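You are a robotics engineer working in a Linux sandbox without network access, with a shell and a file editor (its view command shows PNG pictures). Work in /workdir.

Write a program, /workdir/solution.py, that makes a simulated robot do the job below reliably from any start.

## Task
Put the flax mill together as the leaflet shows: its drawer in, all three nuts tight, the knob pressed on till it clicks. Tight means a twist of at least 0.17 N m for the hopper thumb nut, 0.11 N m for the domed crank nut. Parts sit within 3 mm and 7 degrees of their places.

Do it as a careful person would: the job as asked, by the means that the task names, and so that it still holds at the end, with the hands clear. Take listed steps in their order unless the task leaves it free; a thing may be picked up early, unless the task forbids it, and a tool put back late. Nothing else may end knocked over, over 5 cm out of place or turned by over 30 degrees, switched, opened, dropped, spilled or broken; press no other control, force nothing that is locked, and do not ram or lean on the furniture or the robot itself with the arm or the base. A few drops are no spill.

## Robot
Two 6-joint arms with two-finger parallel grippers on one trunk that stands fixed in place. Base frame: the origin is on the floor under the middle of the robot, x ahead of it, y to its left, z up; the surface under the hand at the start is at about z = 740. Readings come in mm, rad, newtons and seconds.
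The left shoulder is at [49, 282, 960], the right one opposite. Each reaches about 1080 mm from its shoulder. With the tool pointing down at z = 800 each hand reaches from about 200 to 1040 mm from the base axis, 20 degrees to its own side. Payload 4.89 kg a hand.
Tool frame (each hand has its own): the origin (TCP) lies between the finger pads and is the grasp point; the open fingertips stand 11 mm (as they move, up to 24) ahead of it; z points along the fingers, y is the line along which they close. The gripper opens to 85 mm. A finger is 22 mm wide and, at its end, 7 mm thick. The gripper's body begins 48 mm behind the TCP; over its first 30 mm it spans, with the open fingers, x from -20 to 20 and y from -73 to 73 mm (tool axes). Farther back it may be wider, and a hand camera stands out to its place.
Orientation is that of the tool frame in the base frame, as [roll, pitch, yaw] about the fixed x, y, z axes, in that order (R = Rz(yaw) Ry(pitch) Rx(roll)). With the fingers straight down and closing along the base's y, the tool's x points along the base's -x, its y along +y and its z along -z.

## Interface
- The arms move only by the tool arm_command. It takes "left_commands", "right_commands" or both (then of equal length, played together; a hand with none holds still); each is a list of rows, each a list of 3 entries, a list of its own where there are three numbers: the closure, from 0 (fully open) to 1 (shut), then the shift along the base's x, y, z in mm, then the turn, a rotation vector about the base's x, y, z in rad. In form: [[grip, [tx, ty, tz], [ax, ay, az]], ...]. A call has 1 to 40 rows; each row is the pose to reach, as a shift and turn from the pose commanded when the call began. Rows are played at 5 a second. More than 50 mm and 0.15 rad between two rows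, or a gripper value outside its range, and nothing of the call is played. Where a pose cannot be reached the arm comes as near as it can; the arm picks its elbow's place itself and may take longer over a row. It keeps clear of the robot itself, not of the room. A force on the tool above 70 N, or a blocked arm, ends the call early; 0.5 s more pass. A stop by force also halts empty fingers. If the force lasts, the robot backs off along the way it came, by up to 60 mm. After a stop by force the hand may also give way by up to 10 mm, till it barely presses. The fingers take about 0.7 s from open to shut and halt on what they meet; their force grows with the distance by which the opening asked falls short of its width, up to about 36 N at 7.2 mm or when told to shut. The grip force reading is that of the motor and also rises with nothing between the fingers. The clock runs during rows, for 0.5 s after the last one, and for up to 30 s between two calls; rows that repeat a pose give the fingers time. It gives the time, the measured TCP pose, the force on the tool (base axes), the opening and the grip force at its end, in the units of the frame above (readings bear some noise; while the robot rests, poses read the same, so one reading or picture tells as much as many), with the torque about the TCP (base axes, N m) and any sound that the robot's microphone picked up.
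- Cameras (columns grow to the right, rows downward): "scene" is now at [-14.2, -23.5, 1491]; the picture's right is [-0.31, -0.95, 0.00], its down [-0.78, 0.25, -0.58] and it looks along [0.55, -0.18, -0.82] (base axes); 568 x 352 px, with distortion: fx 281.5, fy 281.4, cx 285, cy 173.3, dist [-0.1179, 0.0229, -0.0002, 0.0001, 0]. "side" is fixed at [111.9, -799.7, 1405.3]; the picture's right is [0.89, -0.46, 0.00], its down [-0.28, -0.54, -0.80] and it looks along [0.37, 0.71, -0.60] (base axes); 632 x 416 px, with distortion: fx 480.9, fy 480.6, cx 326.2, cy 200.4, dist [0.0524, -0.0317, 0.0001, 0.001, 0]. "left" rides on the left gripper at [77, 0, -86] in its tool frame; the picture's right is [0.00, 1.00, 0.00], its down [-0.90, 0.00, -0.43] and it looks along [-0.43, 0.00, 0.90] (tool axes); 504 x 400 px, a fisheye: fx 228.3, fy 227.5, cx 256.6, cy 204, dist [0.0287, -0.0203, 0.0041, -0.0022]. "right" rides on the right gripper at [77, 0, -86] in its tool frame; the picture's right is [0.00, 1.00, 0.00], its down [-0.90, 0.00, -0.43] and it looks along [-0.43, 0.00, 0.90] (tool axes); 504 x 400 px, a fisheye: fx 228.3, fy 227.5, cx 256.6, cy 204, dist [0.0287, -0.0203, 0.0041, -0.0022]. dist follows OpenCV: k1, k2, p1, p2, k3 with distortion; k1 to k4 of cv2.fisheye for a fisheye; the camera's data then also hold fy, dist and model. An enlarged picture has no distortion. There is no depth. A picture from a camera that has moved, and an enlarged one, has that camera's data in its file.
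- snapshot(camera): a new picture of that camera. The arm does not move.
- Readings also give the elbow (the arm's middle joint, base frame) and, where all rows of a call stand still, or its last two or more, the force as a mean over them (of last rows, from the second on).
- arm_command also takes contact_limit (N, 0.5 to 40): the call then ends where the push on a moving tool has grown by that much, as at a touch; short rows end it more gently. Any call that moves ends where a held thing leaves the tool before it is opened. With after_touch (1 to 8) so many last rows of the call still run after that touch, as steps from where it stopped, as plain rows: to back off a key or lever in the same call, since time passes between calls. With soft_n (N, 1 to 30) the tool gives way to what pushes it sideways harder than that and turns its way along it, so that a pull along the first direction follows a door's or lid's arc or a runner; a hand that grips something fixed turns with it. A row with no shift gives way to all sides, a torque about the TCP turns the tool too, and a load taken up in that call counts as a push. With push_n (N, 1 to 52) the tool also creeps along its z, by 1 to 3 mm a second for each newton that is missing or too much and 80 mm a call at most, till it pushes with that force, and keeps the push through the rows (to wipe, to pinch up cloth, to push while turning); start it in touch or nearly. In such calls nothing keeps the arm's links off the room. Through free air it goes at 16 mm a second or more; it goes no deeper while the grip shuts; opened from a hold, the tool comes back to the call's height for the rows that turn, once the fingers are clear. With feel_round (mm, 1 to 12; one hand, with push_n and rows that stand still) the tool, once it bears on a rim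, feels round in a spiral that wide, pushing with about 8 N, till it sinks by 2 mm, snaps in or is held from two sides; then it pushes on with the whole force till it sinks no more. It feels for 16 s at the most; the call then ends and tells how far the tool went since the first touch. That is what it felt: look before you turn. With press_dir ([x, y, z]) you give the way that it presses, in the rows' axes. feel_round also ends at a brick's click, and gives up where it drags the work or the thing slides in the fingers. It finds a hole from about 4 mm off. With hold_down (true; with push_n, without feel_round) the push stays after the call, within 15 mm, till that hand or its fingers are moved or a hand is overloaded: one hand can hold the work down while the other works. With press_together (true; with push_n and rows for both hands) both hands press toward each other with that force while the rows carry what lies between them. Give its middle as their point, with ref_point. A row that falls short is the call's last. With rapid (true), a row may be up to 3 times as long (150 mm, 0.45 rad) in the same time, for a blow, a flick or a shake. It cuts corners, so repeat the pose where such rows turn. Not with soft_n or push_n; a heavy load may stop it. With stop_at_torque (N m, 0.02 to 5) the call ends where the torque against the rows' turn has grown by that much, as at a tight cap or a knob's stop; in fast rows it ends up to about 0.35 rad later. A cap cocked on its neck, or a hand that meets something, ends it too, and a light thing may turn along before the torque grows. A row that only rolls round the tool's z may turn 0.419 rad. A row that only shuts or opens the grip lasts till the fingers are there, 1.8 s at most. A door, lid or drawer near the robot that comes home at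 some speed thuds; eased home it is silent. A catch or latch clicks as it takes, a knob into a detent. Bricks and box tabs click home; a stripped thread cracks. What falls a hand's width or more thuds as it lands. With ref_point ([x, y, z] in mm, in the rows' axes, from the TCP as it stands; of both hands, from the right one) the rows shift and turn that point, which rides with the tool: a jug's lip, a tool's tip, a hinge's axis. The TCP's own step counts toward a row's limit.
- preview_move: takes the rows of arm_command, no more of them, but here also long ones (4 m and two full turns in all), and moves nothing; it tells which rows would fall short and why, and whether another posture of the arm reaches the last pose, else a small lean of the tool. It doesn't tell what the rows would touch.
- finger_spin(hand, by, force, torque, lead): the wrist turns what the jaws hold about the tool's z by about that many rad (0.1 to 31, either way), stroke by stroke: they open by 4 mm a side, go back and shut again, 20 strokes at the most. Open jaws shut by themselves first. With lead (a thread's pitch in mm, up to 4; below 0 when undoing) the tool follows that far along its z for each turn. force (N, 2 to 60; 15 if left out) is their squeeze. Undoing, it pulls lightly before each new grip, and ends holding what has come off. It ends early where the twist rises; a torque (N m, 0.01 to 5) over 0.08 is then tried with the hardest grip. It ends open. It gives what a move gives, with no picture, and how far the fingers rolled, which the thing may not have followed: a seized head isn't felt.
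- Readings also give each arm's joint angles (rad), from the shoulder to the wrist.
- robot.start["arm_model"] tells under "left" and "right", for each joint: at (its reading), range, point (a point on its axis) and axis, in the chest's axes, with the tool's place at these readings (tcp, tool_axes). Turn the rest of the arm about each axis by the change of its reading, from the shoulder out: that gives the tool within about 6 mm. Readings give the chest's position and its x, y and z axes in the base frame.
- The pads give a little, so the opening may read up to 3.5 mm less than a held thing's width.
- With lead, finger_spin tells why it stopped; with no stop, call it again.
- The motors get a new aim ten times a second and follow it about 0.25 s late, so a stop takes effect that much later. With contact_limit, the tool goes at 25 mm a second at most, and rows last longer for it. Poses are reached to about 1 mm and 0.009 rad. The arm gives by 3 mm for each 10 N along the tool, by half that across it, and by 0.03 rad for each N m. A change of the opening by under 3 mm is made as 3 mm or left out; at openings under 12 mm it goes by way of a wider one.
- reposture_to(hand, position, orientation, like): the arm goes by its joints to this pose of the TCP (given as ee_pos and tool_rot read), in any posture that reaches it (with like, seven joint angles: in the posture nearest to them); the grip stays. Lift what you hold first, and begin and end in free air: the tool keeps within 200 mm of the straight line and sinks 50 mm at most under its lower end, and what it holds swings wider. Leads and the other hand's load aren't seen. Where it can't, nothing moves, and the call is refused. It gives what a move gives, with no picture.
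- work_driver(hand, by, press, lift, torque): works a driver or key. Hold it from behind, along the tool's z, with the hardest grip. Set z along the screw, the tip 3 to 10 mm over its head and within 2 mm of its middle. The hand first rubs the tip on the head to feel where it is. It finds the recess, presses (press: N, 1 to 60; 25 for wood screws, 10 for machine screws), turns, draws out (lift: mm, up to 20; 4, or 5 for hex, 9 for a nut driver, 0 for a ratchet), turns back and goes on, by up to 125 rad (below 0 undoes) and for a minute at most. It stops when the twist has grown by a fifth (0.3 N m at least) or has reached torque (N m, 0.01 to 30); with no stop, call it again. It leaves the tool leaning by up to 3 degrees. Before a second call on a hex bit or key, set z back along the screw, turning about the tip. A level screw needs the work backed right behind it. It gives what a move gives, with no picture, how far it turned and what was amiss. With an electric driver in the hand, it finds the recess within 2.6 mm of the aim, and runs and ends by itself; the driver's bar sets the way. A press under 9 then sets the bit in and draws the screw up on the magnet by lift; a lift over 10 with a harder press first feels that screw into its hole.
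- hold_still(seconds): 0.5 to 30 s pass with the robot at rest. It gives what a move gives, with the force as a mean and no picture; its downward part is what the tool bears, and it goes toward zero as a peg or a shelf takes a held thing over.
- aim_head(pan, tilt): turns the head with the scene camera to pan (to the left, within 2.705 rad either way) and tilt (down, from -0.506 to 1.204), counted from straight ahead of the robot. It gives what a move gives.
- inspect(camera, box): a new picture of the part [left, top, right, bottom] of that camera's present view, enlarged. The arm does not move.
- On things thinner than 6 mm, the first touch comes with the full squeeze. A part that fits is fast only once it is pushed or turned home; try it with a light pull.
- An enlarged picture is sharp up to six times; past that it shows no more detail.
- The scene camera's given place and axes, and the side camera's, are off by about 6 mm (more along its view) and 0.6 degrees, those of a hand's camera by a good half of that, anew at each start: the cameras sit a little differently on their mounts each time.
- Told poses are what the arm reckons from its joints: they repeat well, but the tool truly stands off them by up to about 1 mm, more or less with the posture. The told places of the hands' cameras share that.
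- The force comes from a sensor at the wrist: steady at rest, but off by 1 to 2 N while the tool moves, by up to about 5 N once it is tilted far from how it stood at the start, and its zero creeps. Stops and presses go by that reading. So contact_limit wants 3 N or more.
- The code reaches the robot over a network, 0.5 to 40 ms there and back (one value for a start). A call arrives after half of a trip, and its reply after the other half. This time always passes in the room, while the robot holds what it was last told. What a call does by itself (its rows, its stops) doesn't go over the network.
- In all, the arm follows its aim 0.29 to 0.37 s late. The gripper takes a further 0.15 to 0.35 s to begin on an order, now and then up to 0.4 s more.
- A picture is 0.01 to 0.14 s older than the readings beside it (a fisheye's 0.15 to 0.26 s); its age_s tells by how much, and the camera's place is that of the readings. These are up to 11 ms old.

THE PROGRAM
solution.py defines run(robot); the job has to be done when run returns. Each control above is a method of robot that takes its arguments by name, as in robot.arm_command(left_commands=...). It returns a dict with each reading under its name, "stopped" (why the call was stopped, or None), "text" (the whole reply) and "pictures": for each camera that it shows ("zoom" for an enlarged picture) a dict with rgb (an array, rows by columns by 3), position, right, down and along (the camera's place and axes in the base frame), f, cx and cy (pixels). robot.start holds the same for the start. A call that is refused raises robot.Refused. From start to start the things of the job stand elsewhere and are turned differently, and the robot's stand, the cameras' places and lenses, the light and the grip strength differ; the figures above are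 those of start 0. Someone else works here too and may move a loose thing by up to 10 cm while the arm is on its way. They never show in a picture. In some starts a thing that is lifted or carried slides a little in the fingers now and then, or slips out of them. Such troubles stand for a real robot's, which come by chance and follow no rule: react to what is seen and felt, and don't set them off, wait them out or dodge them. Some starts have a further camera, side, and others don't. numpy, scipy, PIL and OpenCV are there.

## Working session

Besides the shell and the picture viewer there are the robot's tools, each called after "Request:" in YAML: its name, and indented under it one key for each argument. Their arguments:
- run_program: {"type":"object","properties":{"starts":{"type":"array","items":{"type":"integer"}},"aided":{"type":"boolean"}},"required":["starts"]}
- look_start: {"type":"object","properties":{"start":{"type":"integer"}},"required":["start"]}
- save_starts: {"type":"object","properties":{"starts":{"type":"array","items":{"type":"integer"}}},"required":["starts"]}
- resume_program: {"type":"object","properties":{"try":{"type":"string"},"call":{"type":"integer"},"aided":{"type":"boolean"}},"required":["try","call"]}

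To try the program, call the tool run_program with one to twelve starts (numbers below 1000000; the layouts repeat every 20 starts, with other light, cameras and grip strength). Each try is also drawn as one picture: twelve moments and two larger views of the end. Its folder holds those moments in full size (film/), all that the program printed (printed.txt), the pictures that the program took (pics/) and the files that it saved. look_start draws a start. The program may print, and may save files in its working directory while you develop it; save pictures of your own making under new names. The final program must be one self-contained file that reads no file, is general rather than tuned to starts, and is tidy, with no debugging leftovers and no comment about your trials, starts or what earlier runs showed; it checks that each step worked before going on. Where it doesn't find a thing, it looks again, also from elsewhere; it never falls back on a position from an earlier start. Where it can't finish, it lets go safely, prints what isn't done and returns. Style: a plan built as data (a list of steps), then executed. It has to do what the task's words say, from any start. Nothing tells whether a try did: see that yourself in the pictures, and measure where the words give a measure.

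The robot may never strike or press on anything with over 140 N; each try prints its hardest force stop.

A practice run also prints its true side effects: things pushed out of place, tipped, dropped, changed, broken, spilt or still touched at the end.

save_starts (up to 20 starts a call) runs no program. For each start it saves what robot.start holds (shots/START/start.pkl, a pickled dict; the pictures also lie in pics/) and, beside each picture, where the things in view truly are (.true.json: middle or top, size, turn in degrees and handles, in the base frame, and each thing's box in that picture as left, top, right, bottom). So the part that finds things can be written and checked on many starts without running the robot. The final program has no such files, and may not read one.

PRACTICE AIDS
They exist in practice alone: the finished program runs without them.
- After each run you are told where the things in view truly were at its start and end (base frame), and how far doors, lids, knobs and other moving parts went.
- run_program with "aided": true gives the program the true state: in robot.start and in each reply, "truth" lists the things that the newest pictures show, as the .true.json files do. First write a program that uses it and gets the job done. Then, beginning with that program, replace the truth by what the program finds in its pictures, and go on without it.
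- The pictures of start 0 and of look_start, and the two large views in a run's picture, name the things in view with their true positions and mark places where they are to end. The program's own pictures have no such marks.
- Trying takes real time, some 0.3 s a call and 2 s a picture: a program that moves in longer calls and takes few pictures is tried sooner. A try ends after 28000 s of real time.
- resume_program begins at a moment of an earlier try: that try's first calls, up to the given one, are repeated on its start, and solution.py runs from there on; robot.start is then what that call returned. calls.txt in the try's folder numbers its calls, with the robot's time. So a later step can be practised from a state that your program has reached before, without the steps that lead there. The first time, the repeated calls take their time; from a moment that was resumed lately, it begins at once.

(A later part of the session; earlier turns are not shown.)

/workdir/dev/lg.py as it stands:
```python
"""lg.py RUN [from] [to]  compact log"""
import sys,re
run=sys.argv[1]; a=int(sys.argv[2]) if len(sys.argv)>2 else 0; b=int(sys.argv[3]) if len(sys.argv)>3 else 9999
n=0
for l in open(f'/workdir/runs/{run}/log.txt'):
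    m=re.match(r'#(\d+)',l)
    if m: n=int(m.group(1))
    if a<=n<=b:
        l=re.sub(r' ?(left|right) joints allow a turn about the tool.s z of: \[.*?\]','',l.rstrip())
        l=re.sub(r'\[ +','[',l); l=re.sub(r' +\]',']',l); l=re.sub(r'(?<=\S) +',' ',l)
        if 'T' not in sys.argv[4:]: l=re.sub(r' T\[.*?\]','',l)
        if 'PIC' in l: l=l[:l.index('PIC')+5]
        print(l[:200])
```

```bash
cd /workdir && cat src/e_bench.py
```

```text
# ---------------------------------------------------------------- finding, fetching and carrying

FOUND, SEEN = 0.2, 0.25
FINE = (0.8, 0.5, 0.4, 0.3)
STEEPEST = 0.9  # how far a hand may lean to turn a fallen part over


def opening_for(width):
    return max(width + 14, 26)


def is_off_table(tool, width, margin):
    tips, wrist = (lowest([body]) - TABLE for body in gripper(tool, width))
    return tips > margin and wrist > 6


def upward(shape, hold):
    """What of a held part is to point up next: its z, or its -y if it is not round and is held along its z."""
    return np.array([0, -1, 0] if abs(hold[1, 2]) > 0.9 and shape.period == 2 * pi else [0, 0, 1])


def resting(shape, hold, width):
    """The tool pose that has a held shape on or just over the table at the origin, as upright as the hand can."""
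    x, y, z = hold[:3, :3] @ upward(shape, hold)
    for pitch in np.linspace(np.clip(np.arctan2(x, -z), -STEEPEST, STEEPEST) * (abs(y) < 0.9), 0, 14):
        tool = DOWN @ turn(y=pitch)
        tool = shift(*-apply(tool @ hold, shape.middle)[:2], TABLE - lowest([(shape, tool @ hold)])) @ tool
        if is_off_table(tool, width, -5):
            break
    return shift(z=max(0, TABLE + 1 - lowest(gripper(tool, width)))) @ tool


def pinches(thing):
    """The ways to close the fingers on a thing as it lies: merit, tool pose and the width there."""
    pitches = STEEPEST * np.r_[0, np.outer([0.3, 0.55, 0.72, 0.87, 1], [1, -1]).ravel()]
    for point, width, lines in PINCHES[thing.kind]:
        lines = lines @ thing.frame[:3, :3].T
        level = lines[abs(lines[:, 2]) < min(abs(lines[:, 2]).min() + 0.1, 0.7)]
        for (x, y, z), pitch, depth, aside in product(level, pitches, (6, 3, 0.5), (0, -4, 4, -7, 7)):
            tool = pose(apply(thing.frame, point), np.arctan2(-x, y)) @ turn(x=np.arcsin(z)) @ DOWN @ turn(y=pitch)
            tool = tool @ shift(aside, 0, depth - fingertip(width))
            if is_off_table(tool, width, 1.2):
                hold = inv(tool) @ thing.frame
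                rest = resting(thing.shape, hold, width)
                left = rest @ hold
                askew = tilt_of(left) + np.arccos(np.clip(left[2, :3] @ upward(thing.shape, hold), -1, 1))
                drop = lowest([(thing.shape, left)]) - TABLE
                leaning = tilt_of(tool @ DOWN) ** 2 + tilt_of(rest @ DOWN) ** 2
                yield 0.1 * depth - 2 / depth - 0.15 * abs(aside) - 0.25 * drop - 2 * leaning - 7 * askew, tool, width


class Bench:
    """The two hands and what is known of the things on the table."""

    TILES = [(u, v, u + 140, v + 140) for u in (126, 246) for v in (0, 120)]
    INNER, OUTER = [(520, 240), (660, 150)], [(720, 430), (420, 430)]

    def __init__(self, robot):
        self.hands = [Hand(robot, 'left'), Hand(robot, 'right')]
        self.things = {kind: Thing(kind) for kind in SHAPES}
        self.things['second thumb nut'] = Thing('thumb nut')
        self.leaflet, self.body = self.things['leaflet'], self.things['body']
        self.body.fitted = True
        self.survey, self.missed, self.refusal = None, [], robot.Refused

    def bodies(self, *but):
        """The (shape, pose) pairs of the things that stand in a known place."""
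        but = [*but, *(hand.load for hand in self.hands)]
        return [(t.shape, t.frame) for t in self.things.values() if t.frame is not None and t not in but]

    def leaflet_bodies(self):
        return self.bodies(*self.loose(), *self.fitted())

    def loose(self):
        held = [hand.load for hand in self.hands]
        return [t for t in self.things.values() if not t.fitted and t is not self.leaflet and t not in held]

    def fitted(self):
        return [t for t in self.things.values() if t.fitted]

    def mill(self):
        """The shape of the body with all that is on it so far, in the body's frame."""
        fitted = self.fitted()
        if len(fitted) == 1:
            return self.body.shape
        return joined([(t.shape, inv(self.body.frame) @ t.frame) for t in fitted])

    def mill_is_at(self, frame):
        change = frame @ inv(self.body.frame)
        for thing in self.fitted():
            thing.frame = change @ thing.frame

    def other(self, hand):
        return self.hands[hand is self.hands[0]]

    def hand_for(self, *places):
        return min(self.hands, key=lambda hand: max(hand.strain(p) for p in places))

    def taker(self, thing, *places):
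        """The hand that is to handle a thing at some places."""
        return self.hand_for(*places)

    # ---- moving

    def over_loose(self):
        """A height that clears the loose parts wherever they are."""
        return TABLE + 18 + max([25] + [t.shape.high[2] for t in self.loose()])

    def over_all(self):
        return max([self.over_loose()] + [t.top + 15 for t in self.fitted() if t.frame is not None])

    def above(self, hand, tool):
        return hand.lifted(tool, self.over_all())

    def route(self, hand, goal):
        """The corners of a way up, across and down to a goal. A load stays low while the way is free."""
        def across(start, end, height):
            ends = hand.lifted(start, height), hand.lifted(end, height)
            lack = max(0, height - min(lowest(hand.bodies(tool)) for tool in hand.way(*ends)))
            return [shift(z=lack) @ tool for tool in (ends[0], *hand.way(*ends))]

        def is_free(tool, obstacles, margin):
            return clearance(hand.bodies(tool), obstacles, margin) >= margin

        corners = [hand.aim]
        if hand.load:
            way = across(hand.aim, shift(z=TABLE - goal[2, 3]) @ goal, self.over_loose())
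            free = list(takewhile(lambda tool: is_free(tool, self.bodies(*self.loose()), 25), way))
            corners += free[:1] + free[-1:]
        if apart(corners[-1], goal) > 1 or norm(rotation_between(corners[-1], goal)) > 0.02:
            for extra in range(0, 241, 30):
                way = [shift(z=extra) @ tool for tool in across(corners[-1], goal, self.over_all())]
                if all(is_free(tool, self.leaflet_bodies(), 10) for tool in way[1:-1]):
                    break
            corners += [way[0], way[-1]]
        return [b for a, b in zip(corners, corners[1:]) if min(norm(b - a), norm(b - goal)) > 0.5] + [goal]

    def travel(self, hand, goal, opening=None, rest=2):
        hand.move(*self.route(hand, goal), opening=opening, rest=rest)

    def upright_over(self, hand, tool):
        """The pose high over a tool pose's wrist in which the fingers point straight down."""
        return self.cleared(hand, self.above(hand, pose([*wrist_point(tool)[:2], tool[2, 3]], yaw_of(tool)) @ DOWN))

    def come_up(self, hand):
        self.travel(hand, self.upright_over(hand, hand.aim), rest=0)

    def first_reached(self, hand, options):
        """The first of a few options, each led by a tool pose, that the arm can get to and away from, or None."""
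        for option in islice(options, 12):
            way_out = [shift(z=55) @ tool for tool in (self.above(hand, option[0]), self.upright_over(hand, option[0]))]
            if hand.reaches(*self.route(hand, option[0]), *way_out):
                return option
        return None

    def park(self, hand):
        place = pose([400, 500 * hand.sign, TABLE + 350]) @ DOWN
        if apart(hand.tool, place) > 20:
            self.travel(hand, place, rest=0)

    def use(self, hand):
        self.park(self.other(hand))
        return hand

    # ---- surveying

    def overlook(self, stations):
        """Views of the table by each hand from each station, the right hand's being mirrored."""
        views = []
        for x, y in stations:
            for hand in sorted(self.hands, key=lambda hand: hand.sign * hand.tool[1, 3]):
                station = pose([x, y * hand.sign, TABLE + 450]) @ DOWN
                lifted = self.workable(hand, shift(z=(station - hand.aim)[2, 3] * 0.6) @ hand.aim)
                hand.move(lifted, station, opening=85, rest=2)
            views += [hand.pictures(self.TILES) for hand in self.hands]
        for view in views:
            chart = Chart(view, view.eye[:2] - [120, 220], view.eye[:2] + [220, 220], TABLE, 4)
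            view.camera.cast = view.camera.cast + np.median(chart.hues[chart.known], 0)
        return views

    def find_mill(self, views):
        self.survey = Survey(views)
        score, frame = match(views, self.leaflet.shape, shift(700, 0, TABLE), 250, 0.45, finest=2.5)
        self.leaflet.frame = frame if score > 0.15 else None
        taken = self.leaflet_bodies()
        if self.body.frame is None:
            spots = self.survey.spots(self.body.shape, taken, 2)
            score, frame = best_of([self.survey.test(self.body, spot, taken) for spot in spots])
            self.body.frame = frame if score > FOUND else None
        else:
            score, frame = match(views, self.mill(), self.body.frame, 12, 0.1, taken=taken, finest=1.0)
            if score < SEEN:
                score, frame = match(views, self.mill(), self.body.frame, 120, 1.5, taken=taken, finest=1.0)
            if score > FOUND:
                self.mill_is_at(frame)
        return score > FOUND

    def find_among(self, things, spots):
        """Shares some spots out among things. A spot where a close look missed a thing counts for less."""
        def merit(thing, score, frame):
            place = apply(frame, thing.shape.middle)
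            return score * 0.6 ** sum(kind == thing.kind and norm(place - p) < 20 for kind, p in self.missed)

        tried, places = [], []
        for spot in spots:
            found = [self.survey.test(thing, spot, self.bodies()) for thing in things]
            place = np.mean([apply(frame, thing.shape.middle) for thing, (_, frame) in zip(things, found)], 0)
            if len(things) == 1 or all(norm(place - other) > 15 for other in places):
                tried.append(found)
                places.append(place)
        merits = np.array([[merit(thing, *pair) for thing, pair in zip(things, found)] for found in tried])
        for j, k in zip(*linear_sum_assignment(merits.reshape(len(tried), len(things)), maximize=True)):
            things[k].frame = tried[j][k][1] if tried[j][k][0] > FOUND else None

    def find_parts(self):
        """Finds the loose parts that are not where they were known to be, the large ones first."""
        for thing in self.loose():
            if thing.frame is not None:
                views, others = self.survey.nearest(thing.middle), self.bodies(thing)
                if match(views, thing.shape, thing.frame, 4, 0.05, others)[0] < SEEN:
                    thing.frame = None
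        missing = [t for t in self.loose() if t.frame is None]
        for thing in missing:
            if thing.kind not in BRASS:
                most = 2 if thing.shape.radius > 40 else 12
                self.find_among([thing], self.survey.spots(thing.shape, self.bodies(), most))
        brass = [t for t in missing if t.kind in BRASS]
        if brass:
            self.find_among(brass, self.survey.spots(SHAPES['bush'], self.bodies(), 2 * len(brass) + 1))
        return [t for t in missing if t.frame is None]

    def look_round(self, views):
        """Finds where everything is; if something is missing, looks from further out, and for fallen parts."""
        def missing(views):
            return self.find_parts() if self.find_mill(views) else [self.body]

        lost = missing(views)
        for thing in lost:
            thing.fallen = not thing.fitted
        if lost:
            missing(views[:2 * len(self.INNER)] + self.overlook(self.OUTER))

    def miss(self, thing, what=None):
        """The trouble with a thing that is not as it was thought to be; a loose one has to be found anew."""
        if not thing.fitted:
            self.missed.append((thing.kind, thing.middle))
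            thing.frame, thing.fallen = None, True
        return Trouble(what or f'the {thing.kind} is not where it was')

    def set_up_camera(self, hand):
        """Calibrates a hand's camera on the body; gives how much like the slot each long side looks."""
        self.use(hand)
        frame, views = self.body.frame, []
        sides = [frame @ pose([0, 0, 135], yaw) @ shift(-60) @ DOWN for yaw in (-pi / 2, pi / 2)]
        sides = [s if hand.can_turn_to(s) else turn_about(s, -0.3 * np.sign(hand.wrist(s))) for s in sides]
        sides.sort(key=lambda tool: abs(hand.wrist(tool)))
        high = [pose(frame[:3, 3] + [20, y * hand.sign, 330]) @ DOWN for y in (110, -70)]
        for tool in high + sides:
            self.travel(hand, self.cleared(hand, tool), opening=85)
            views.append(hand.look(apply(frame, [0, 0, 70]), 115))
        frame = calibrate(views, self.body.shape, frame)
        if min(scan([view], self.body.shape, [frame], 0, 0.7)[0] for view in views) < 0.3:
            hand.camera.mount = np.eye(4)
            raise Trouble('the body does not look the same from all sides')
        self.body.frame = frame
        return np.array([match(views[2:], SLOT, frame @ turn(z=yaw), 0.5, 0, [(self.body.shape, frame)], finest=0.7)[0]
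                         for yaw in (0, pi)])

    def workable(self, hand, tool):
        """A pose drawn toward the middle of the table till the arm can stand there."""
        while hand.strain(wrist_point(tool)) > hand.REACH:
            tool = shift(*10 * unit([600, 0] - tool[:2, 3])) @ tool
        return tool

    def cleared(self, hand, tool):
        """A workable pose, raised till the hand is well clear of everything."""
        tool = self.workable(hand, tool)
        while clearance(hand.bodies(tool) + gripper(tool, 85), self.bodies()) < 10:
            tool = self.workable(hand, shift(z=15) @ tool)
        return tool

    # ---- looking closely

    def vantage(self, hand, thing, eyes=()):
        """A pose with a good view of a thing, from another side than the eyes had."""
        def merit(tool):
            ray = (tool @ LENS)[:3, 3] - thing.middle
            seen = visible(apply(thing.frame, thing.shape.points[::7]), thing.middle + ray, self.bodies(thing))
            news = sum(min(norm(unit(ray) - unit(eye - thing.middle)), 0.6) for eye in eyes)
            return 10 * seen.mean() + 8 * news - norm(ray) / 50 - 0.3 * abs(hand.wrist(tool) - hand.wrist(hand.tool))

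        tools = [self.workable(hand, pose(thing.middle, k * pi / 6) @ DOWN) for k in range(12)]
        tools = [self.cleared(hand, hand.lifted(t, self.over_loose() + 25)) for t in tools if hand.can_turn_to(t)]
        ahead = [t for t in tools if apply(inv(t), thing.middle)[0] > -40] or tools
        return max(ahead, key=merit)

    def examine(self, thing):
        """Looks at a loose thing from two sides, to tell just where and which way up it lies."""
        hand = self.use(min(self.hands, key=lambda hand: norm(thing.middle[:2] - hand.base)))
        size, others, views, found = norm(thing.shape.high - thing.shape.low) / 2, self.bodies(thing), [], []
        reach = 16 + 0.6 * size * thing.fallen
        for _ in range(2):
            self.travel(hand, self.vantage(hand, thing, [view.eye for view in views]), 85)
            views.append(hand.look(thing.middle, size + reach))
        step = max(0.3, size / 50)
        for (shape, laid), yaw in product(thing.postures, (0, pi)):
            frame = pose([*thing.middle[:2], TABLE], yaw) @ shift(*-shape.middle[:2])
            frame = match(views, shape, frame, reach, pi / 2, others, others)[1]
            level = refine(views, shape, frame, (2, 2, 0, 0, 0, 0.1 * bool(shape.period)), FINE, others) @ laid
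            leaning = refine(views, thing.shape, level, (3, 3, 3, 0.3, 0.3, 0.1), (3, 3, 2, 2, 1.5, 1) + FINE, others,
                             shift(*apply(level, thing.shape.middle)))
            for frame, weight in ((level, 1), (leaning, 0.75)):
                scores = [scan([view], thing.shape, [frame], 0, step, others, others)[0] for view in views]
                found.append((weight * (1 + 0.15 * frame[:2, 2] @ thing.frame[:2, 2]) * np.sqrt(np.prod(scores)), frame))
        score, frame = best_of(found)
        if score < FOUND:
            raise self.miss(thing)
        thing.frame = frame
        thing.fallen = not thing.upright

    def sight(self, hand, thing, reach):
        """Measures where an upright thing stands, and makes sure that it is what it was taken for."""
        shape, others = thing.shape, self.bodies(thing)
        view = hand.look(thing.middle, max(shape.radius, shape.high[2] * 0.35) + reach + 4)
        swing = pi if shape.radius < 40 and reach > 5 else max(0.02 * reach, 6 / shape.radius * (shape.radius < 40))
        score, frame = match([view], shape, thing.frame, reach, swing, others)
        if thing.kind in BRASS and reach > 5:
            def merit(other):
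                fit = match([view], other.shape, frame, 5, 0, others)[0]
                return fit * len(view.edges(other.shape, frame, others)[0]) ** 0.12

            truly = max([thing] + [t for t in self.loose() if t.kind in BRASS and t.kind != thing.kind], key=merit)
            if truly is not thing and match([view], truly.shape, frame, 5, 0, others)[0] > SEEN:
                thing.frame, truly.frame = truly.frame, frame
                thing.fallen, truly.fallen = truly.fallen, False
                return False
        if score < SEEN:
            raise self.miss(thing)
        if thing.kind == 'ring':
            angles = np.arange(0, pi, 0.05) if reach > 5 else [yaw_of(thing.frame) - yaw_of(frame)]
            turns = [turn_about(frame, angle) for angle in angles]
            frame = scan([view], Shape(*RING_LUGS), turns, 0, 0.3, [*others, (Shape(*RING_WALL), frame)])[1]
        thing.frame = refine([view], shape, frame, (2, 2, 0, 0, 0, 0.1 * bool(shape.period)), FINE, others)
        return True

    def sight_mill(self, hand):
        """Measures where the mill stands; gives the view."""
        mill, frame = self.mill(), self.body.frame
        others = self.bodies(*self.fitted())
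        view = hand.look(apply(frame, [0, 0, 0.4 * mill.high[2] + 50]), 95)
        score, frame = best_of([match([view], mill, frame, reach, reach / 160, others, finest=0.6) for reach in (1, 8)])
        if score < FOUND:
            raise Trouble('the mill is not where it was')
        self.mill_is_at(refine([view], mill, frame, (2, 2, 0, 0, 0, 0.03), (1.2, 0.8, 0.6), others))
        return view

    def look_at_load(self, hand):
        shape = hand.load.shape
        return hand.look(hand.load.middle, max(shape.radius, shape.high[2] * 0.4) + 12, with_load=False)

    def note_hold(self, hand, view, frame):
        hand.load.frame, hand.hold, hand.pictured = frame, inv(hand.tool) @ frame, inv(view.frame) @ frame

    def sight_load(self, hand):
        """Measures how the load sits in the fingers now; it may have slid or swung between the pads."""
        shape, view = hand.load.shape, self.look_at_load(hand)
        before, step = view.frame @ hand.pictured, max(0.3, shape.radius / 120)
        pads = hand.tool @ shift(z=fingertip(hand.opening) - 5)
        frame = refine([view], shape, before, (0.3, 0.4, 0.3, 0.002, 0.01, 0.003), FINE, pivot=pads)
        score = scan([view], shape, [frame], 0, step)[0]
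        if score < 0.8 * hand.pictured_score:
            slides = [pads @ shift(z=z) @ turn(y=a) @ inv(pads) @ before
                      for z in range(-2, 13) for a in np.arange(-0.5, 0.51, 0.0625)]
            slid = scan([view], shape, slides, max(1.2, shape.radius / 8), 2 * step)[1]
            slid = refine([view], shape, slid, (1, 0.7, 2, 0.002, 0.1, 0.01), (1.5, 1) + FINE, pivot=pads)
            slid_score = scan([view], shape, [slid], 0, step)[0]
            if slid_score > 1.25 * score:
                frame, score = slid, slid_score
        if score > 0.5 * hand.pictured_score:
            self.note_hold(hand, view, frame)
        if score <= 0.5 * hand.pictured_score or tilt_of(DOWN @ hand.hold) > 0.25:
            raise Trouble(f'the {hand.load.kind} sits askew in the fingers')

    # ---- taking and leaving

    def grasp_for(self, hand, thing, merit=lambda hold: 0):
        """The tool pose and the opening with which an upright thing is best taken from above, or None.

        Merit rates the thing's pose in the tool frame for what is to be done with it."""
        grip, others = GRIPS[thing.kind], self.bodies(thing)
        points, options = apply(thing.frame, thing.shape.points[::7]), []
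        for tool in grip.tools():
            hold, tool = inv(tool), thing.frame @ tool
            if hand.can_work_at(tool):
                for opening in (opening_for(grip.width), grip.width + 8)[thing is self.body:]:
                    gap = clearance(hand.limbs(tool, opening), others, 8)
                    if gap > 5:
                        break
                if gap > 1.5:
                    in_view = visible(points, (tool @ LENS)[:3, 3], others).mean()
                    effort = abs(hand.wrist(tool) - hand.wrist(hand.tool)) + abs(hand.wrist(tool))
                    options.append((gap + 0.3 * opening + 8 * in_view - 0.5 * effort + merit(hold), tool, opening))
        options.sort(key=lambda option: -option[0])
        return self.first_reached(hand, (option[1:] for option in options if np.isfinite(option[0])))

    def pick(self, hand, thing, merit):
        """Takes an upright thing from above, after two looks; tells whether it could be taken so."""
        for reach in (16, 5):
            grasp = self.grasp_for(hand, thing, merit)
            if not grasp:
                self.move_aside(thing)
                return False
            tool, opening = grasp
            hover = shift(z=thing.top + 8 - tool[2, 3] + fingertip(opening)) @ tool
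            far = self.cleared(hand, self.above(hand, hover) @ shift(-20))
            self.travel(hand, far if reach > 5 else hover, opening)
            if not self.sight(hand, thing, reach):
                return False
        if not thing.shape.period:
            thing.frame = pose(thing.frame[:3, 3], yaw_of(hand.tool))
        grip = GRIPS[thing.kind]
        self.grab(hand, thing, min((thing.frame @ t for t in grip.tools()), key=lambda t: norm((t - tool)[:3, :3])))
        shape, view, others = thing.shape, self.look_at_load(hand), self.bodies()
        frame = match([view], shape, thing.frame, 3, 0.3 if shape.radius < 20 else 0.04, others)[1]
        frame = refine([view], shape, frame, (2, 2, 0, 0, 0, 0.05 * bool(shape.period)), FINE, others)
        self.note_hold(hand, view, frame)
        hand.pictured_score = scan([view], shape, [frame], 0, max(0.3, shape.radius / 120), others)[0]
        return True

    def grab(self, hand, thing, tool, width=None, slack=3.5):
        """Comes straight down to a tool pose and shuts the fingers on a thing."""
        width = width or GRIPS[thing.kind].width
        over = shift(z=max(0, hand.aim[2, 3] - tool[2, 3] - 4)) @ tool
        if hand.move(over, tool, contact_limit=5) and hand.tool[2, 3] > tool[2, 3] + 2.5:
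            raise self.miss(thing, f'the fingers met something on the way down to the {thing.kind}')
        hand.unloaded = hand.force
        hand.open(0)
        if not -slack < hand.opening - width < slack:
            hand.open(opening_for(max(width, hand.opening)))
            raise self.miss(thing, f'the fingers did not close on the {thing.kind}')
        hand.load, hand.load_width, hand.hold = thing, hand.opening, inv(hand.tool) @ thing.frame

    def release(self, hand, spare=10):
        hand.open(max(hand.opening + spare, 20))

    def keep_clear(self):
        """The (shape, pose) pairs of the room that loose things must stay out of."""
        return []

    def move_aside(self, thing):
        """Takes a thing however it can be had, and puts it down in the open, as upright as can be.

        A fallen thing that turns out to stand upright is left where it is."""
        was_fallen = thing.fallen
        self.examine(thing)
        if was_fallen and not thing.fallen:
            return
        ways = sorted(pinches(thing), key=lambda way: -way[0])
        hands = sorted(self.hands, key=lambda hand: norm(thing.middle[:2] - hand.base))
        for margin, hand in product((5, 1.5), hands):
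            roomy = ((tool, width) for merit, tool, width in ways if (margin < 5 or merit > ways[0][0] - 4)
                     and hand.can_work_at(tool) and self.has_room(hand, thing, tool, width, margin))
            way = self.first_reached(self.use(hand), roomy)
            if way:
                tool, width = way
                self.travel(hand, shift(z=thing.top + 30 - tool[2, 3]) @ tool, opening_for(width))
                self.grab(hand, thing, tool, width, 5)
                return self.put_down(hand)
        raise self.miss(thing, f'there is no room for the fingers at the {thing.kind}')

    def has_room(self, hand, thing, tool, width, margin):
        """Whether fingers can come down round a thing, and close on it at nothing but the width meant."""
        return (all(clearance(gripper(tool, w), [(thing.shape, thing.frame)], 1) > 0.5
                    for w in (width + 3, opening_for(width)))
                and clearance(hand.limbs(tool, opening_for(width)), self.bodies(thing), margin) >= margin)

    def free_spots(self, hand):
        """Tool poses that have the load on the bare table where it can be had again, the nearest first."""
        def awkwardness(tool):
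            return abs(abs(hand.wrist(tool)) - pi / 2) + 0.2 * abs(hand.wrist(tool) - hand.wrist(hand.tool))

        def is_free(tool):
            return hand.can_work_at(tool) and clearance(hand.limbs(tool, hand.opening + 14), self.bodies()) > 10

        thing, rest = hand.load, resting(hand.load.shape, hand.hold, hand.opening)
        upright = tilt_of(rest @ hand.hold) < 0.1
        r = thing.shape.radius + (25 if upright else 50)
        places = np.array([(x, y, TABLE) for x in range(280, 760, 20) for y in range(-500, 501, 20)], float)
        places = sorted(places[self.survey.from_edge(places) > r + 30], key=lambda p: norm(p[:2] - thing.middle[:2]))
        obstacles = self.bodies() + self.keep_clear()
        for flare in [0] if upright else [1.3, 0.6, 0]:
            corners = (r, 0), (r, 40), (max(r, 55), 41), (max(r, 70), 140)
            halo = Shape(Lathe('', [(radius + flare * z, z) for radius, z in corners]))
            for place in places:
                taker = self.taker(thing, place, self.body.middle)
                handy = max(taker.strain(place), hand.strain(place)) < hand.REACH - 150
                if handy and clearance([(halo, shift(*place))], obstacles, 3) > 2:
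                    tools = sorted((pose([*place[:2], 0], k * pi / 4) @ rest for k in range(8)), key=awkwardness)
                    yield from islice(filter(is_free, tools), 3)

    def put_down(self, hand):
        spot = self.first_reached(hand, zip(self.free_spots(hand)))
        if not spot:
            raise Trouble(f'there is no room to put the {hand.load.kind} down')
        tool = spot[0]
        self.travel(hand, shift(z=16) @ tool, rest=0)
        hand.move(shift(z=-10) @ tool, contact_limit=4)
        thing = hand.load
        self.release(hand, 14)
        thing.settle()
        self.come_up(hand)
```

```bash
cd /workdir && cat src/b_parts.py && ls runs 2>/dev/null | tail -20; ls; cat dev/build.py
```

```text
# ---------------------------------------------------------------- the things on the table

def bore(colour, radius, chamfer, top):
    """A hole right through a part, with a chamfer at both ends."""
    wide = radius + chamfer
    return Lathe(colour, [(wide, -1, 0), (wide, 0.02), (radius, chamfer), (radius, top - chamfer), (wide, top),
                          (wide, top + 1, 0)], hollow=True)


def socket(colour, radius, depth):
    """A blind hole in a part's underside."""
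    return Lathe(colour, [(radius, -1, 0), (radius, 0.32), (radius, depth, 0)], hollow=True)


def stud(x):
    return Lathe('steel', [(2.9, 79, 0), (2.9, 98, 0), (2, 99)], shift(x))


STUDS = (-66, 66)
CRANK_ARM = 72.0
BODY = (Block('wood', (-82, 82), (-52, 52), (0, 77.5), trust=0.1),
        Block('wood', (-79.5, 79.5), (-49.5, 49.5), (70, 80), trust=0),
        Lathe('wood', [(22.6, 68, 0), (22.6, 78.9, 0), (23.7, 80), (23.7, 81, 0)], hollow=True),
        Block('wood', (-6.05, 6.05), (-28.3, 28.3), (68, 80), hollow=True),
        *[Lathe('wood', [(3.33, 60, 0), (3.33, 68)], shift(x, y), True) for x, y in product((-9.45, 9.45), repeat=2)],
        Lathe('steel', [(4, 67, 0), (4, 75.6, 0), (2.63, 77)]),
        *map(stud, STUDS))

RING_WALL = (Lathe('steel', [(20.9, 0.3), (21.9, 1, 0), (21.9, 21, 0), (20.9, 22)]),
             Lathe('steel', [(15, -1, 0), (15, 0.32), (18.3, 22), (18.3, 23, 0)], hollow=True))
RING_LUGS = [Block('steel', (-4.5, 4.5), (20, 27.3), (0.5, 11.2), turn(z=yaw)) for yaw in (0, pi)]

SHAPES = {
    'leaflet': Shape(
        Block('paper', (0, 2), (-210, 210), (0, 305), turn(y=0.514)),
        Block('paper', (-2, 0), (-210, 210), (0, 269), shift(193) @ turn(y=-0.16)),
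        Block('paper', (2, 191), (-210, 210), (0, 2)), period=2 * pi),
    'body': Shape(*BODY, period=pi),
    'drawer': Shape(
        Block('wood', (-28, 28), (0, 92), (0.3, 36)),
        Block('wood', (-23.9, 23.9), (4.4, 87), (4, 36), hollow=True),
        Block('brown', (-33.7, 33.7), (-9, 0), (0.3, 42.5), trust=0.2),
        Lathe('brass', [(4.5, 8, 0), (4.5, 18, 0), (8.8, 18.01), (8.8, 25.6), (6, 28, 0)],
              shift(z=21) @ turn(x=pi / 2)), period=2 * pi),
    'hopper': Shape(
        Lathe('green', [(29, 0.3, 0), (29, 51, 0), (28, 52, 0)]),
        Block('green', (-78, 78), (-12.8, 12.8), (0.3, 5.1)),
        Lathe('green', [(22.8, -1, 0), (22.8, 0.32), (22.8, 10, 0), (26.5, 16, 0), (26.5, 52), (26.5, 53, 0)], hollow=True),
        Block('green', (-2, 2), (-27, 27), (44, 50.8)),
        Lathe('green', [(11.5, 40, 0), (11.5, 51.3), (10.8, 52, 0)]),
        Lathe('green', [(7.4, 39, 0), (7.4, 51.2), (8.2, 52), (8.2, 53, 0)], hollow=True),
        *[Lathe('green', [(3.75, -1, 0), (3.75, 5.1)], shift(x), True) for x in STUDS], period=pi),
    'cover': Shape(Lathe('wood', [(27.8, 0), (29, 1.2), (29, 7.8), (27.8, 9)]), bore('wood', 11.6, 1.25, 9)),
    'crank': Shape(
        Lathe('green', [(11.5, 0.3, 0), (11.5, 8.5, 0)]),
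        Lathe('green', [(9.7, 0.3, 0), (9.7, 8.5, 0)], shift(CRANK_ARM)),
        Block('green', (0, CRANK_ARM), (-7.3, 0), (0.3, 8.5), turn(z=0.02)),
        Block('green', (0, CRANK_ARM), (0, 7.3), (0.3, 8.5), turn(z=-0.02)),
        Block('green', (-3.83, 3.83), (-3.83, 3.83), (0, 8.5), hollow=True),
        Lathe('steel', [(3.45, 7.5, 0), (3.45, 24, 0), (2.4, 25)], shift(CRANK_ARM)), period=2 * pi),
    'ring': Shape(*RING_WALL, *RING_LUGS, period=pi),
    'spindle': Shape(
        Lathe('steel', [(13.9, 0.3), (13.9, 2, 0), (7.75, 22, 0), (5, 22.01, 0), (5, 84)]),
        socket('steel', 4.8, 10),
        Block('steel', (-3.3, 3.3), (-3.3, 3.3), (81, 93)),
        Lathe('steel', [(3, 92, 0), (3, 103, 0), (2.05, 104)]), period=pi / 2),
    'knob': Shape(
        Lathe('brown', [(9.9, 0.3), (9.9, 3.8, 0), (7.7, 7.9, 0), (10.5, 13, 0), (13.8, 17.2, 0),
                        (13.8, 26, 0), (11.1, 30.7, 0), (5.5, 32.6, 0)]),
        socket('brown', 4.8, 16)),
    'collar': Shape(Lathe('steel', [(12.7, 0), (12.9, 1, 0), (12.9, 10, 0), (12.7, 11)]), bore('steel', 5.42, 0.84, 11)),
    'thumb nut': Shape(
        Lathe('brass', [(6.2, 0), (7, 0.8), (7, 5), (11, 5.01), (11, 13, 0), (10.65, 14)]),
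        bore('brass', 3.3, 0.8, 14)),
    'bush': Shape(
        Lathe('brass', [(6.75, 0), (6.75, 9.6), (10.9, 9.61), (10.9, 20.24), (10.14, 21)]),
        bore('brass', 5.32, 0.8, 21)),
    'domed nut': Shape(
        Lathe('brass', [(7.3, 0.3), (7.3, 3), (11.5, 3.01), (11.6, 4, 0), (11.6, 12.6, 0), (8, 16.5, 0), (3, 18, 0)]),
        socket('brass', 3.3, 10)),
}
SLOT = Shape(Block('wood', (-29.2, 29.2), (-52.3, -52), (12, 50)))
LANE = Shape(Block('', (-36, 36), (-177, -53), (10, 60)),
             Block('', (-52, 52), (-148, -60), (20, 60)),
             Block('', (-72, 72), (-156, -60), (58, 140)))
BRASS = ('thumb nut', 'bush', 'domed nut')


def fingertip(opening):
    """How far the fingertips stand ahead of the TCP."""
    return np.sqrt(57.15 ** 2 - (opening / 2 - 5.5) ** 2) - 32.75


@lru_cache(None)
def fingers(opening):
    """The fingers in the tool frame, at an opening in whole mm."""
    y, z = opening / 2, fingertip(opening)
    spans = [((-11, 11), (y, y + 7.5), (z - 14, z)),
             ((-12, 12), (y, y + 15), (z - 38, z - 14)),
             ((-19, 19), (y + 2, y + 33), (z - 62, z - 36)),
             ((-20, 20), (20, max(67, y + 33)), (-85, z - 62))]
    return Shape(*[Block('', *span, side) for span in spans for side in (turn(), turn(z=pi))])


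WRIST = Shape(Block('', (-20, 20), (-45, 45), (-100, -48)),
              Block('', (-54, 66), (-38, 38), (-170, -100)),
              Block('', (66, 101), (-22, 22), (-115, -80)),
              Lathe('', [(60, -330), (60, -170)]))
FOREARM = Shape(Lathe('', [(55, -55), (55, 190)], turn(x=pi / 2)),
                Lathe('', [(55, 0), (55, 200)], turn(y=-pi / 2)))
LENS = shift(77, 0, -86) @ turn(z=pi / 2) @ turn(x=-0.445)


@dataclass(frozen=True)
class Grip:
    """How a part is held from above: the fingertips' height on it, its width there, the ways in
    which the fingers may close (0 is along its y) and the point between them."""
    tips: float
    width: float
    yaws: tuple = tuple(np.arange(24) * pi / 12)
    at: tuple = (0, 0)

    def tools(self):
        return [pose([*self.at, self.tips + fingertip(self.width)], yaw) @ DOWN for yaw in self.yaws]


GRIPS = {
    'body': Grip(70, 32.3, (0, pi), (0, 35.9)),
    'drawer': Grip(10, 56, (-pi / 2, pi / 2), (0, 14)),
    'ring': Grip(13.5, 42.3),
    'spindle': Grip(85.5, 6.6, tuple(np.arange(4) * pi / 2)),
    'hopper': Grip(34, 56, (0, pi)),
    'thumb nut': Grip(4.5, 22.4),
    'bush': Grip(11.5, 22),
    'cover': Grip(1.8, 57.7),
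    'collar': Grip(2, 26.2),
    'crank': Grip(1.5, 13.6, (0, pi), (26, 0)),
    'domed nut': Grip(3, 23.6),
    'knob': Grip(14, 27.6),
}

# Where a part can be held however it lies: a point, the width there and the lines to close along.
ALONG_X, ALONG_Y, ALONG_Z = [np.array([axis, -axis]) for axis in np.eye(3)]
AROUND = np.array([turn(z=k * pi / 8)[:3, 1] for k in range(16)])
PINCHES = {
    'drawer': [((0, 40, 20), 56, ALONG_X), ((0, 16, 18), 56, ALONG_X),
               ((24, 45, 18), 36, ALONG_Z), ((-24, 45, 18), 36, ALONG_Z)],
    'ring': [((0, 0, 12), 43.8, AROUND), ((0, 0, 18), 43.8, AROUND), ((0, 0, 11), 22, ALONG_Z)],
    'spindle': [((0, 0, 38), 10, AROUND), ((0, 0, 76), 10, AROUND)],
    'hopper': [((0, 0, 30), 58, AROUND)],
    'thumb nut': [((0, 0, 7.5), 22.4, AROUND), ((0, 0, 7), 14, ALONG_Z)],
    'bush': [((0, 0, 15), 22, AROUND), ((0, 0, 10.5), 21, ALONG_Z)],
    'cover': [((0, 0, 4.5), 58, AROUND)],
    'collar': [((0, 0, 5.5), 26.2, AROUND), ((0, 0, 5.5), 11, ALONG_Z)],
    'crank': [((36, 0, 4.5), 13, ALONG_Y), ((CRANK_ARM, 0, 21), 6.9, ALONG_X)],
    'domed nut': [((0, 0, 8), 23.6, AROUND), ((0, 0, 9), 18, ALONG_Z)],
    'knob': [((0, 0, 21.5), 27.6, AROUND), ((0, 0, 16.3), 32.6, ALONG_Z)],
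}

# The turns, about x and y, in which a fallen part may come to rest.
ON_SIDE, ON_HEAD = (0, pi / 2), (0, pi)
TUMBLES = {
    'drawer': [ON_SIDE, (0, -pi / 2), (-pi / 2, 0), (pi + 0.07, 0)],
    'ring': [ON_SIDE, ON_HEAD],
    'spindle': [(0, 1.68)],
    'hopper': [(pi / 2, 0), ON_HEAD],
    'thumb nut': [(0, 0.79), ON_SIDE, ON_HEAD],
    'bush': [(0, 1.21), ON_SIDE, ON_HEAD],
    'cover': [ON_SIDE],
    'collar': [ON_SIDE],
    'crank': [*[(roll, 0) for roll in (0.7, -0.7, pi / 2, -pi / 2, 1.95, -1.95)], (0, pi + 0.2)],
    'domed nut': [ON_SIDE, (0, 2.6), ON_HEAD],
    'knob': [(0, 1.33), ON_SIDE, (0, 2.37), ON_HEAD],
}


@lru_cache(None)
def postures(kind):
    """The ways in which a part may lie, upright first: the shape so laid, and the part's pose in it."""
    shape = SHAPES[kind]
    ways = [(shape, np.eye(4))]
    for tumble in TUMBLES[kind]:
        laid = turn(*tumble) @ shift(*-shape.middle)
        laid = shift(z=0.3 - apply(laid, shape.points)[:, 2].min()) @ laid
        ways.append((joined([(shape, laid)], shape.period if tumble == ON_HEAD else 2 * pi), laid))
    return ways


@dataclass(eq=False)
class Thing:
    """A part or the leaflet. Its frame is None while it is not found; a fallen one may lie any way up."""
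    kind: str
    frame: np.ndarray = None
    fitted: bool = False
    fallen: bool = False

    @property
    def shape(self):
        return SHAPES[self.kind]

    @property
    def middle(self):
        return apply(self.frame, self.shape.middle)

    @property
    def top(self):
        return apply(self.frame, self.shape.points)[:, 2].max()

    @property
    def upright(self):
        return tilt_of(self.frame) < 0.1

    @property
    def postures(self):
        return postures(self.kind) if self.fallen else [(self.shape, np.eye(4))]

    def settle(self):
        """Notes that the thing has come to rest on the table."""
        if self.upright:
            self.frame = pose(self.frame[:3, 3], yaw_of(self.frame))
        foot = apply(self.frame, self.shape.points)[:, 2].min() - self.shape.low[2] * self.upright
        self.frame = shift(z=TABLE - foot) @ self.frame
032_start56
032_start57
032_start58
033_start51
034_start51
035_start51
036_start51
037_start51
038_start43
038_start60
038_start61
038_start62
038_start64
038_start65
038_start66
038_start67
038_start68
038_start69
038_start70
038_start79
dev
pics
runs
shots
solution.py
src
src_v4
src_v5
src_v6_before
src_v7_before
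src_v8_before
src_v8a
start0
tools_show.py
"""build.py [final] [stop=K] [resume=RUN:K]"""
import sys,glob,pickle,zlib,base64
src=''.join(open(f).read() for f in sorted(glob.glob('/workdir/src/[a-z]_*.py')))
opt=dict(a.split('=') if '=' in a else (a,1) for a in sys.argv[1:])
if 'final' not in opt:
    tail=open('/workdir/dev/tail.py').read()
    if 'stop' in opt: tail=tail.replace('STOP_AFTER = None','STOP_AFTER = '+opt['stop'])
    if 'resume' in opt:
        run,k=opt['resume'].split(':')
        d=pickle.loads(zlib.decompress(open(f'/workdir/runs/{run}/rec.pkl','rb').read()))
        s=dict(d['states'][int(k)],start=d['start'])
        tail=tail.replace('RESUME = None','RESUME = %r'%base64.b64encode(zlib.compress(pickle.dumps(s))).decode())
        print('resume',run,'call',s['call'])
    if 'extra' in opt: tail+=open('/workdir/dev/'+opt['extra']).read()
    src+=tail
compile(src,'solution.py','exec')
open('/workdir/solution.py','w').write(src)
```

```bash
cd /workdir/dev && python3 lg.py 038_start60 345 385 | cut -c1-230; cat tail.py | head -120
```

```text
#347 t602 pick>travel R9 [489.3 -348.2 789.1] y-15 o37.5 F[-0.3 -0.4 0.2]
#348 t602 pick>sight PIC r
      match domed nut 0.41 moved [0. 0.3 0.]
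   = sight True domed nut [489. -347.8 740.] y-0.0 t0.0 ERR [-0. 1.2 -0.] y0.0 tt0
#350 t604 pick>grab R4 [489. -348.2 766.3] y-15 o37.5 F[0. 1.4 0.6] contact=5
#351 t605 pick>grab>open R1 [489.3 -348.2 767.2] y-15 o23.7 F[0.1 1.3 0.8]
#352 t605 pick>look_at_load PIC r
      match domed nut 0.43 moved [0. 0.3 0.]
   = pick True score 0.46 domed nut [489.1 -347.6 740.] y-14.9 t0.0 ERR [0.1 1.4 -0.] y0.0 tt0 HOLD [0.1 -0.8 18.2]
#354 t614 inspect_host>travel R36 [499.2 -98.5 954.4] y171 o23.7 F[0. 0.2 -0.4]
#355 t614 inspect_host>sight_mill PIC r
      match mill 0.34 moved [1.2 0.6 0.]
      match mill 0.34 moved [1.2 0.6 0.]
   = sight_mill body [578.4 -112.1 740.] y110.8 t0.0 ERR [-0.6 0.9 -0.] y-0.2 tt0
#356 t614 cpu3 inspect_host PIC r
      match spindle 0.44 moved [-1.8 -0.4 0.]
   = inspect_host spindle [577.6 -111.9 808.] y-45.8 t0.2 ERR [-1.4 1.1 -0.] y-1.8 tt1
#358 t620 lower R7 [577.4 -111.7 948.1] y171 o23.7 F[-0.1 -0.2 0.]
#359 t620 lower>sight_load>look_at_load PIC r
   = sight_load domed nut [578. -112. 923.1] y170.7 t1.6 ERR [1. -0. 2.1] y0.0 tt0 HOLD [-0.3 0.4 18.1]
#361 t622 lower R4 [577. -111.9 935.6] y171 o23.7 F[0.8 0.4 0.9] contact=5 STOP 4 (right): TOUCH
#363 t639 lower R3 [578.8 -113.2 935.2] y171 o23.7 F[-0.7 1.9 6.] push_n=6 feel_ro=3 the right tool went since the first touch: [1.8, -1.4, -0.4]
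#365 t640 lower>rise R1 [578.8 -113.2 935.3] y171 o23.7 F[0.2 0.7 0.1] contact=5 STOP 1 (right): TOUCH
#367 t643 inspect_host>travel R9 [545.1 -109.3 955.2] y171 o23.7 F[6.4 -6.7 7.1]
#368 t644 inspect_host>travel R1 [545.1 -109.3 954.9] y171 o23.7 F[6.5 -6.7 6.6]
PRINT Trying to start the domed nut: the right hand did not get there: out of reach.
#370 t645 start_afresh>let_go L1 [400.1 499.6 1089.9] y-0 o65.5 F[-0.1 -0.3 0.] contact=30
#372 t646 start_afresh>let_go>come_up>travel L1 [400.1 499.6 1089.9] y-0 o65.5 F[-0.3 -0.4 -0.2]
#374 t646 start_afresh>let_go R1 [544.9 -109. 954.6] y171 o23.7 F[6.3 -6.7 5.7] contact=30
#376 t647 start_afresh>let_go>come_up>travel R1 [540.1 -109.6 955.] y171 o23.7 F[5.6 -7.1 5.5]
#377 t648 start_afresh>let_go>come_up>travel R1 [539.9 -109.8 954.9] y171 o23.7 F[5.4 -7.7 5.9]
PRINT Trying to start the domed nut: the right hand did not get there: out of reach.
#379 t649 start_afresh>let_go L1 [400. 499.6 1089.9] y-0 o65.5 F[-0.2 -0.2 0.] contact=30
#381 t650 start_afresh>let_go>come_up>travel L1 [399.7 500.8 1090.2] y-0 o65.5 F[0. 0.5 -0.2]
#383 t651 start_afresh>let_go R1 [539.8 -109.7 954.7] y171 o23.7 F[5.1 -7.9 5.6] contact=30
#385 t652 start_afresh>let_go>come_up>travel R1 [539.8 -109.7 954.6] y171 o23.7 F[5.1 -7.5 5.4]


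# ================================================================ DEV TAIL
import pickle, time, base64, zlib, traceback, sys, faulthandler, resource
_LOGF = open('log.txt', 'w')
faulthandler.enable(_LOGF)
np.set_printoptions(precision=1, suppress=True, linewidth=200)
RESUME = None
STOP_AFTER = None
_NAME = {'mill body': 'body', 'meal drawer': 'drawer', 'burr ring': 'ring', 'burr spindle': 'spindle', 'mill hopper': 'hopper', 'flanged bush': 'bush', 'hopper cover': 'cover', 'spacer collar': 'collar', 'mill crank': 'crank', 'hopper thumb nut': 'thumb nut', 'domed crank nut': 'domed nut', 'crank knob': 'knob', 'leaflet': 'leaflet'}
_OFF = {'crank': shift(-35.3), 'drawer': shift(y=-32), 'leaflet': turn(z=pi / 2) @ shift(-96.5)}
_LOG, _CALLS, _JOB, _TRUTH = [], [], [], {}


def _log(*a):
    _LOGF.write(' '.join(str(x) for x in a) + '\n')
    _LOGF.flush()


def _fmt(F):
    return 'None' if F is None else '%s y%.1f t%.1f' % (F[:3, 3], np.degrees(yaw_of(F)), np.degrees(tilt_of(F)))


def _state(job, full=False):
    names = {id(t): n for n, t in job.things.items()}
    s = {'things': {n: {k: v for k, v in vars(t).items()} for n, t in job.things.items()}, 'hands': []}
    for h in job.hands:
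        d = {k: v for k, v in vars(h).items() if k not in ('robot', 'lens', 'camera', 'load', 'text', 'arm')}
        d.update(_load=names.get(id(h.load)), _cam=dict(vars(h.camera)))
        s['hands'].append(d)
    s['job'] = {k: v for k, v in vars(job).items() if k not in ('hands', 'things', 'leaflet', 'body', 'survey', 'robot', 'refusal', 'drawer', 'crank', 'knob', 'turner')}
    s['turner'] = job.turner and job.turner.side
    if full and job.survey is not None:
        s['inland'] = np.minimum(job.survey.inland, 255).astype(np.uint8)
    return pickle.loads(pickle.dumps(s))


def _restore(job, s, readings=False):
    for n, d in s['things'].items():
        vars(job.things[n]).update(d)
    for h, d in zip(job.hands, s['hands']):
        vars(h).update({k: v for k, v in d.items() if k[0] != '_' and (readings or k not in ('tool', 'opening', 'force', 'torque'))})
        h.load = job.things.get(d['_load'])
        vars(h.camera).update(d['_cam'])
    vars(job).update(s['job'])
    job.turner = next((h for h in job.hands if h.side == s.get('turner')), None)
    if 'inland' in s:
        job.survey = Survey.__new__(Survey)
        job.survey.inland = s['inland'].astype(float)


def _vs(thing):
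    if thing.frame is None:
        return thing.kind + ' None'
    out = '%s %s' % (thing.kind, _fmt(thing.frame))
    ts = _TRUTH.get(thing.kind)
    if ts:
        Fs = [(pose(t['centre'][:2] + [t['foot_top_z'][0]], np.radians(t['yaw'])) @ _OFF.get(thing.kind, np.eye(4)), t) for t in ts[1]]
        F, t = min(Fs, key=lambda f: apart(f[0], thing.frame))
        per = thing.shape.period
        out += ' ERR %s y%.1f tt%s%s' % ((thing.frame - F)[:3, 3], np.degrees(wrap(yaw_of(thing.frame) - yaw_of(F), per)) if per else 0, t.get('tilt'), '' if ts[0] == _REC[0].n else ' (old)')
    return out


def _truehold(h):
    ts = h.load and _TRUTH.get(h.load.kind)
    if not ts:
        return ''
    t = min(ts[1], key=lambda t: norm(np.array(t['centre']) - h.tool[:3, 3]))
    return 'HOLD %s' % apply(inv(h.tool), t['centre'])


class _Recorder:
    def __init__(s, robot, first):
        s._r, s.start, s.Refused, s.n, s.cpu = robot, robot.start, robot.Refused, first, time.process_time()
        s.clock = robot.start['clock']

    def __getattr__(s, name):
        def call(**kw):
            s.n += 1
            where = '>'.join(f.name for f in traceback.extract_stack()[:-1] if f.name not in ('call', 'run', 'w', 'play', '<module>', '<listcomp>', '<genexpr>', 'pictures', 'act', 'carry_out', 'move', 'look', 'use', 'fetch', 'put_on', 'start_drawer', 'get_bearings') and f.filename == _FILE)
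            state = _state(_JOB[0]) if name == 'inspect' else None
            cpu = time.process_time() - s.cpu
            try:
                r = getattr(s._r, name)(**kw)
            except s.Refused as e:
                _log('#%d' % s.n, where, 'REFUSED', e)
                s.n -= 1
                raise
            s.cpu = time.process_time()
            s.clock = r.get('clock', s.clock)
            light = {k: v for k, v in r.items() if k not in ('pictures', 'text', 'arm_model')}
            light['pictures'] = {c: {k: v for k, v in p.items() if k != 'rgb'} for c, p in (r.get('pictures') or {}).items()}
            _CALLS.append((s.n, name, where, kw, light, state))
            t = r.get('truth') or []
            t = t.get('things', t) if isinstance(t, dict) else t
            if name == 'inspect':
                for k in set(x['name'] for x in t if x['name'] in _NAME):
                    _TRUTH[_NAME[k]] = (s.n, [x for x in t if x['name'] == k])
            line = '#%d t%.0f%s %s' % (s.n, s.clock, ' cpu%.0f' % cpu if cpu > 3 else '', where)
            if name == 'preview_move':
                if 'short' in r['text']:
                    _log(line, r['text'][:150])
                return r
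            if name == 'inspect':
                _log(line, 'PIC', kw['camera'][0], kw['box'])
                return r
            for side in ('left', 'right'):
                if side + '_commands' in kw or kw.get('hand') == side:
                    T = pose(r[side + '_ee_pos'], rot=Rotation.from_euler('xyz', r[side + '_tool_rot']).as_matrix())
                    line += ' %s%d %s y%.0f o%.1f F%s T%s' % (side[0].upper(), len(kw.get(side + '_commands', [])), T[:3, 3], np.degrees(yaw_of(T)), r[side + '_opening'], np.array(r[side + '_ft_force']), np.array2string(np.array(r[side + '_torque']), precision=2))
            line += ''.join(' %s=%s' % (k[:7], v) for k, v in kw.items() if not k.endswith('_commands'))
            extra = [l for l in r['text'].split('\n') if l and not l.startswith(('left_', 'right_', 'chest', 'head ', 'clock', 'truth', 'left joints allow', 'right joints allow'))]
            _log(line, ' | '.join(extra).replace(' hand)', ')').replace('stopped in row', 'STOP').replace('the force on the tool changed by as much as was asked', 'TOUCH').replace("; the commanded pose now lies on the row's line, as far along as the tool got", '')[:260])
            return r
        return call


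_REC, _FILE = [], _log.__code__.co_filename
```

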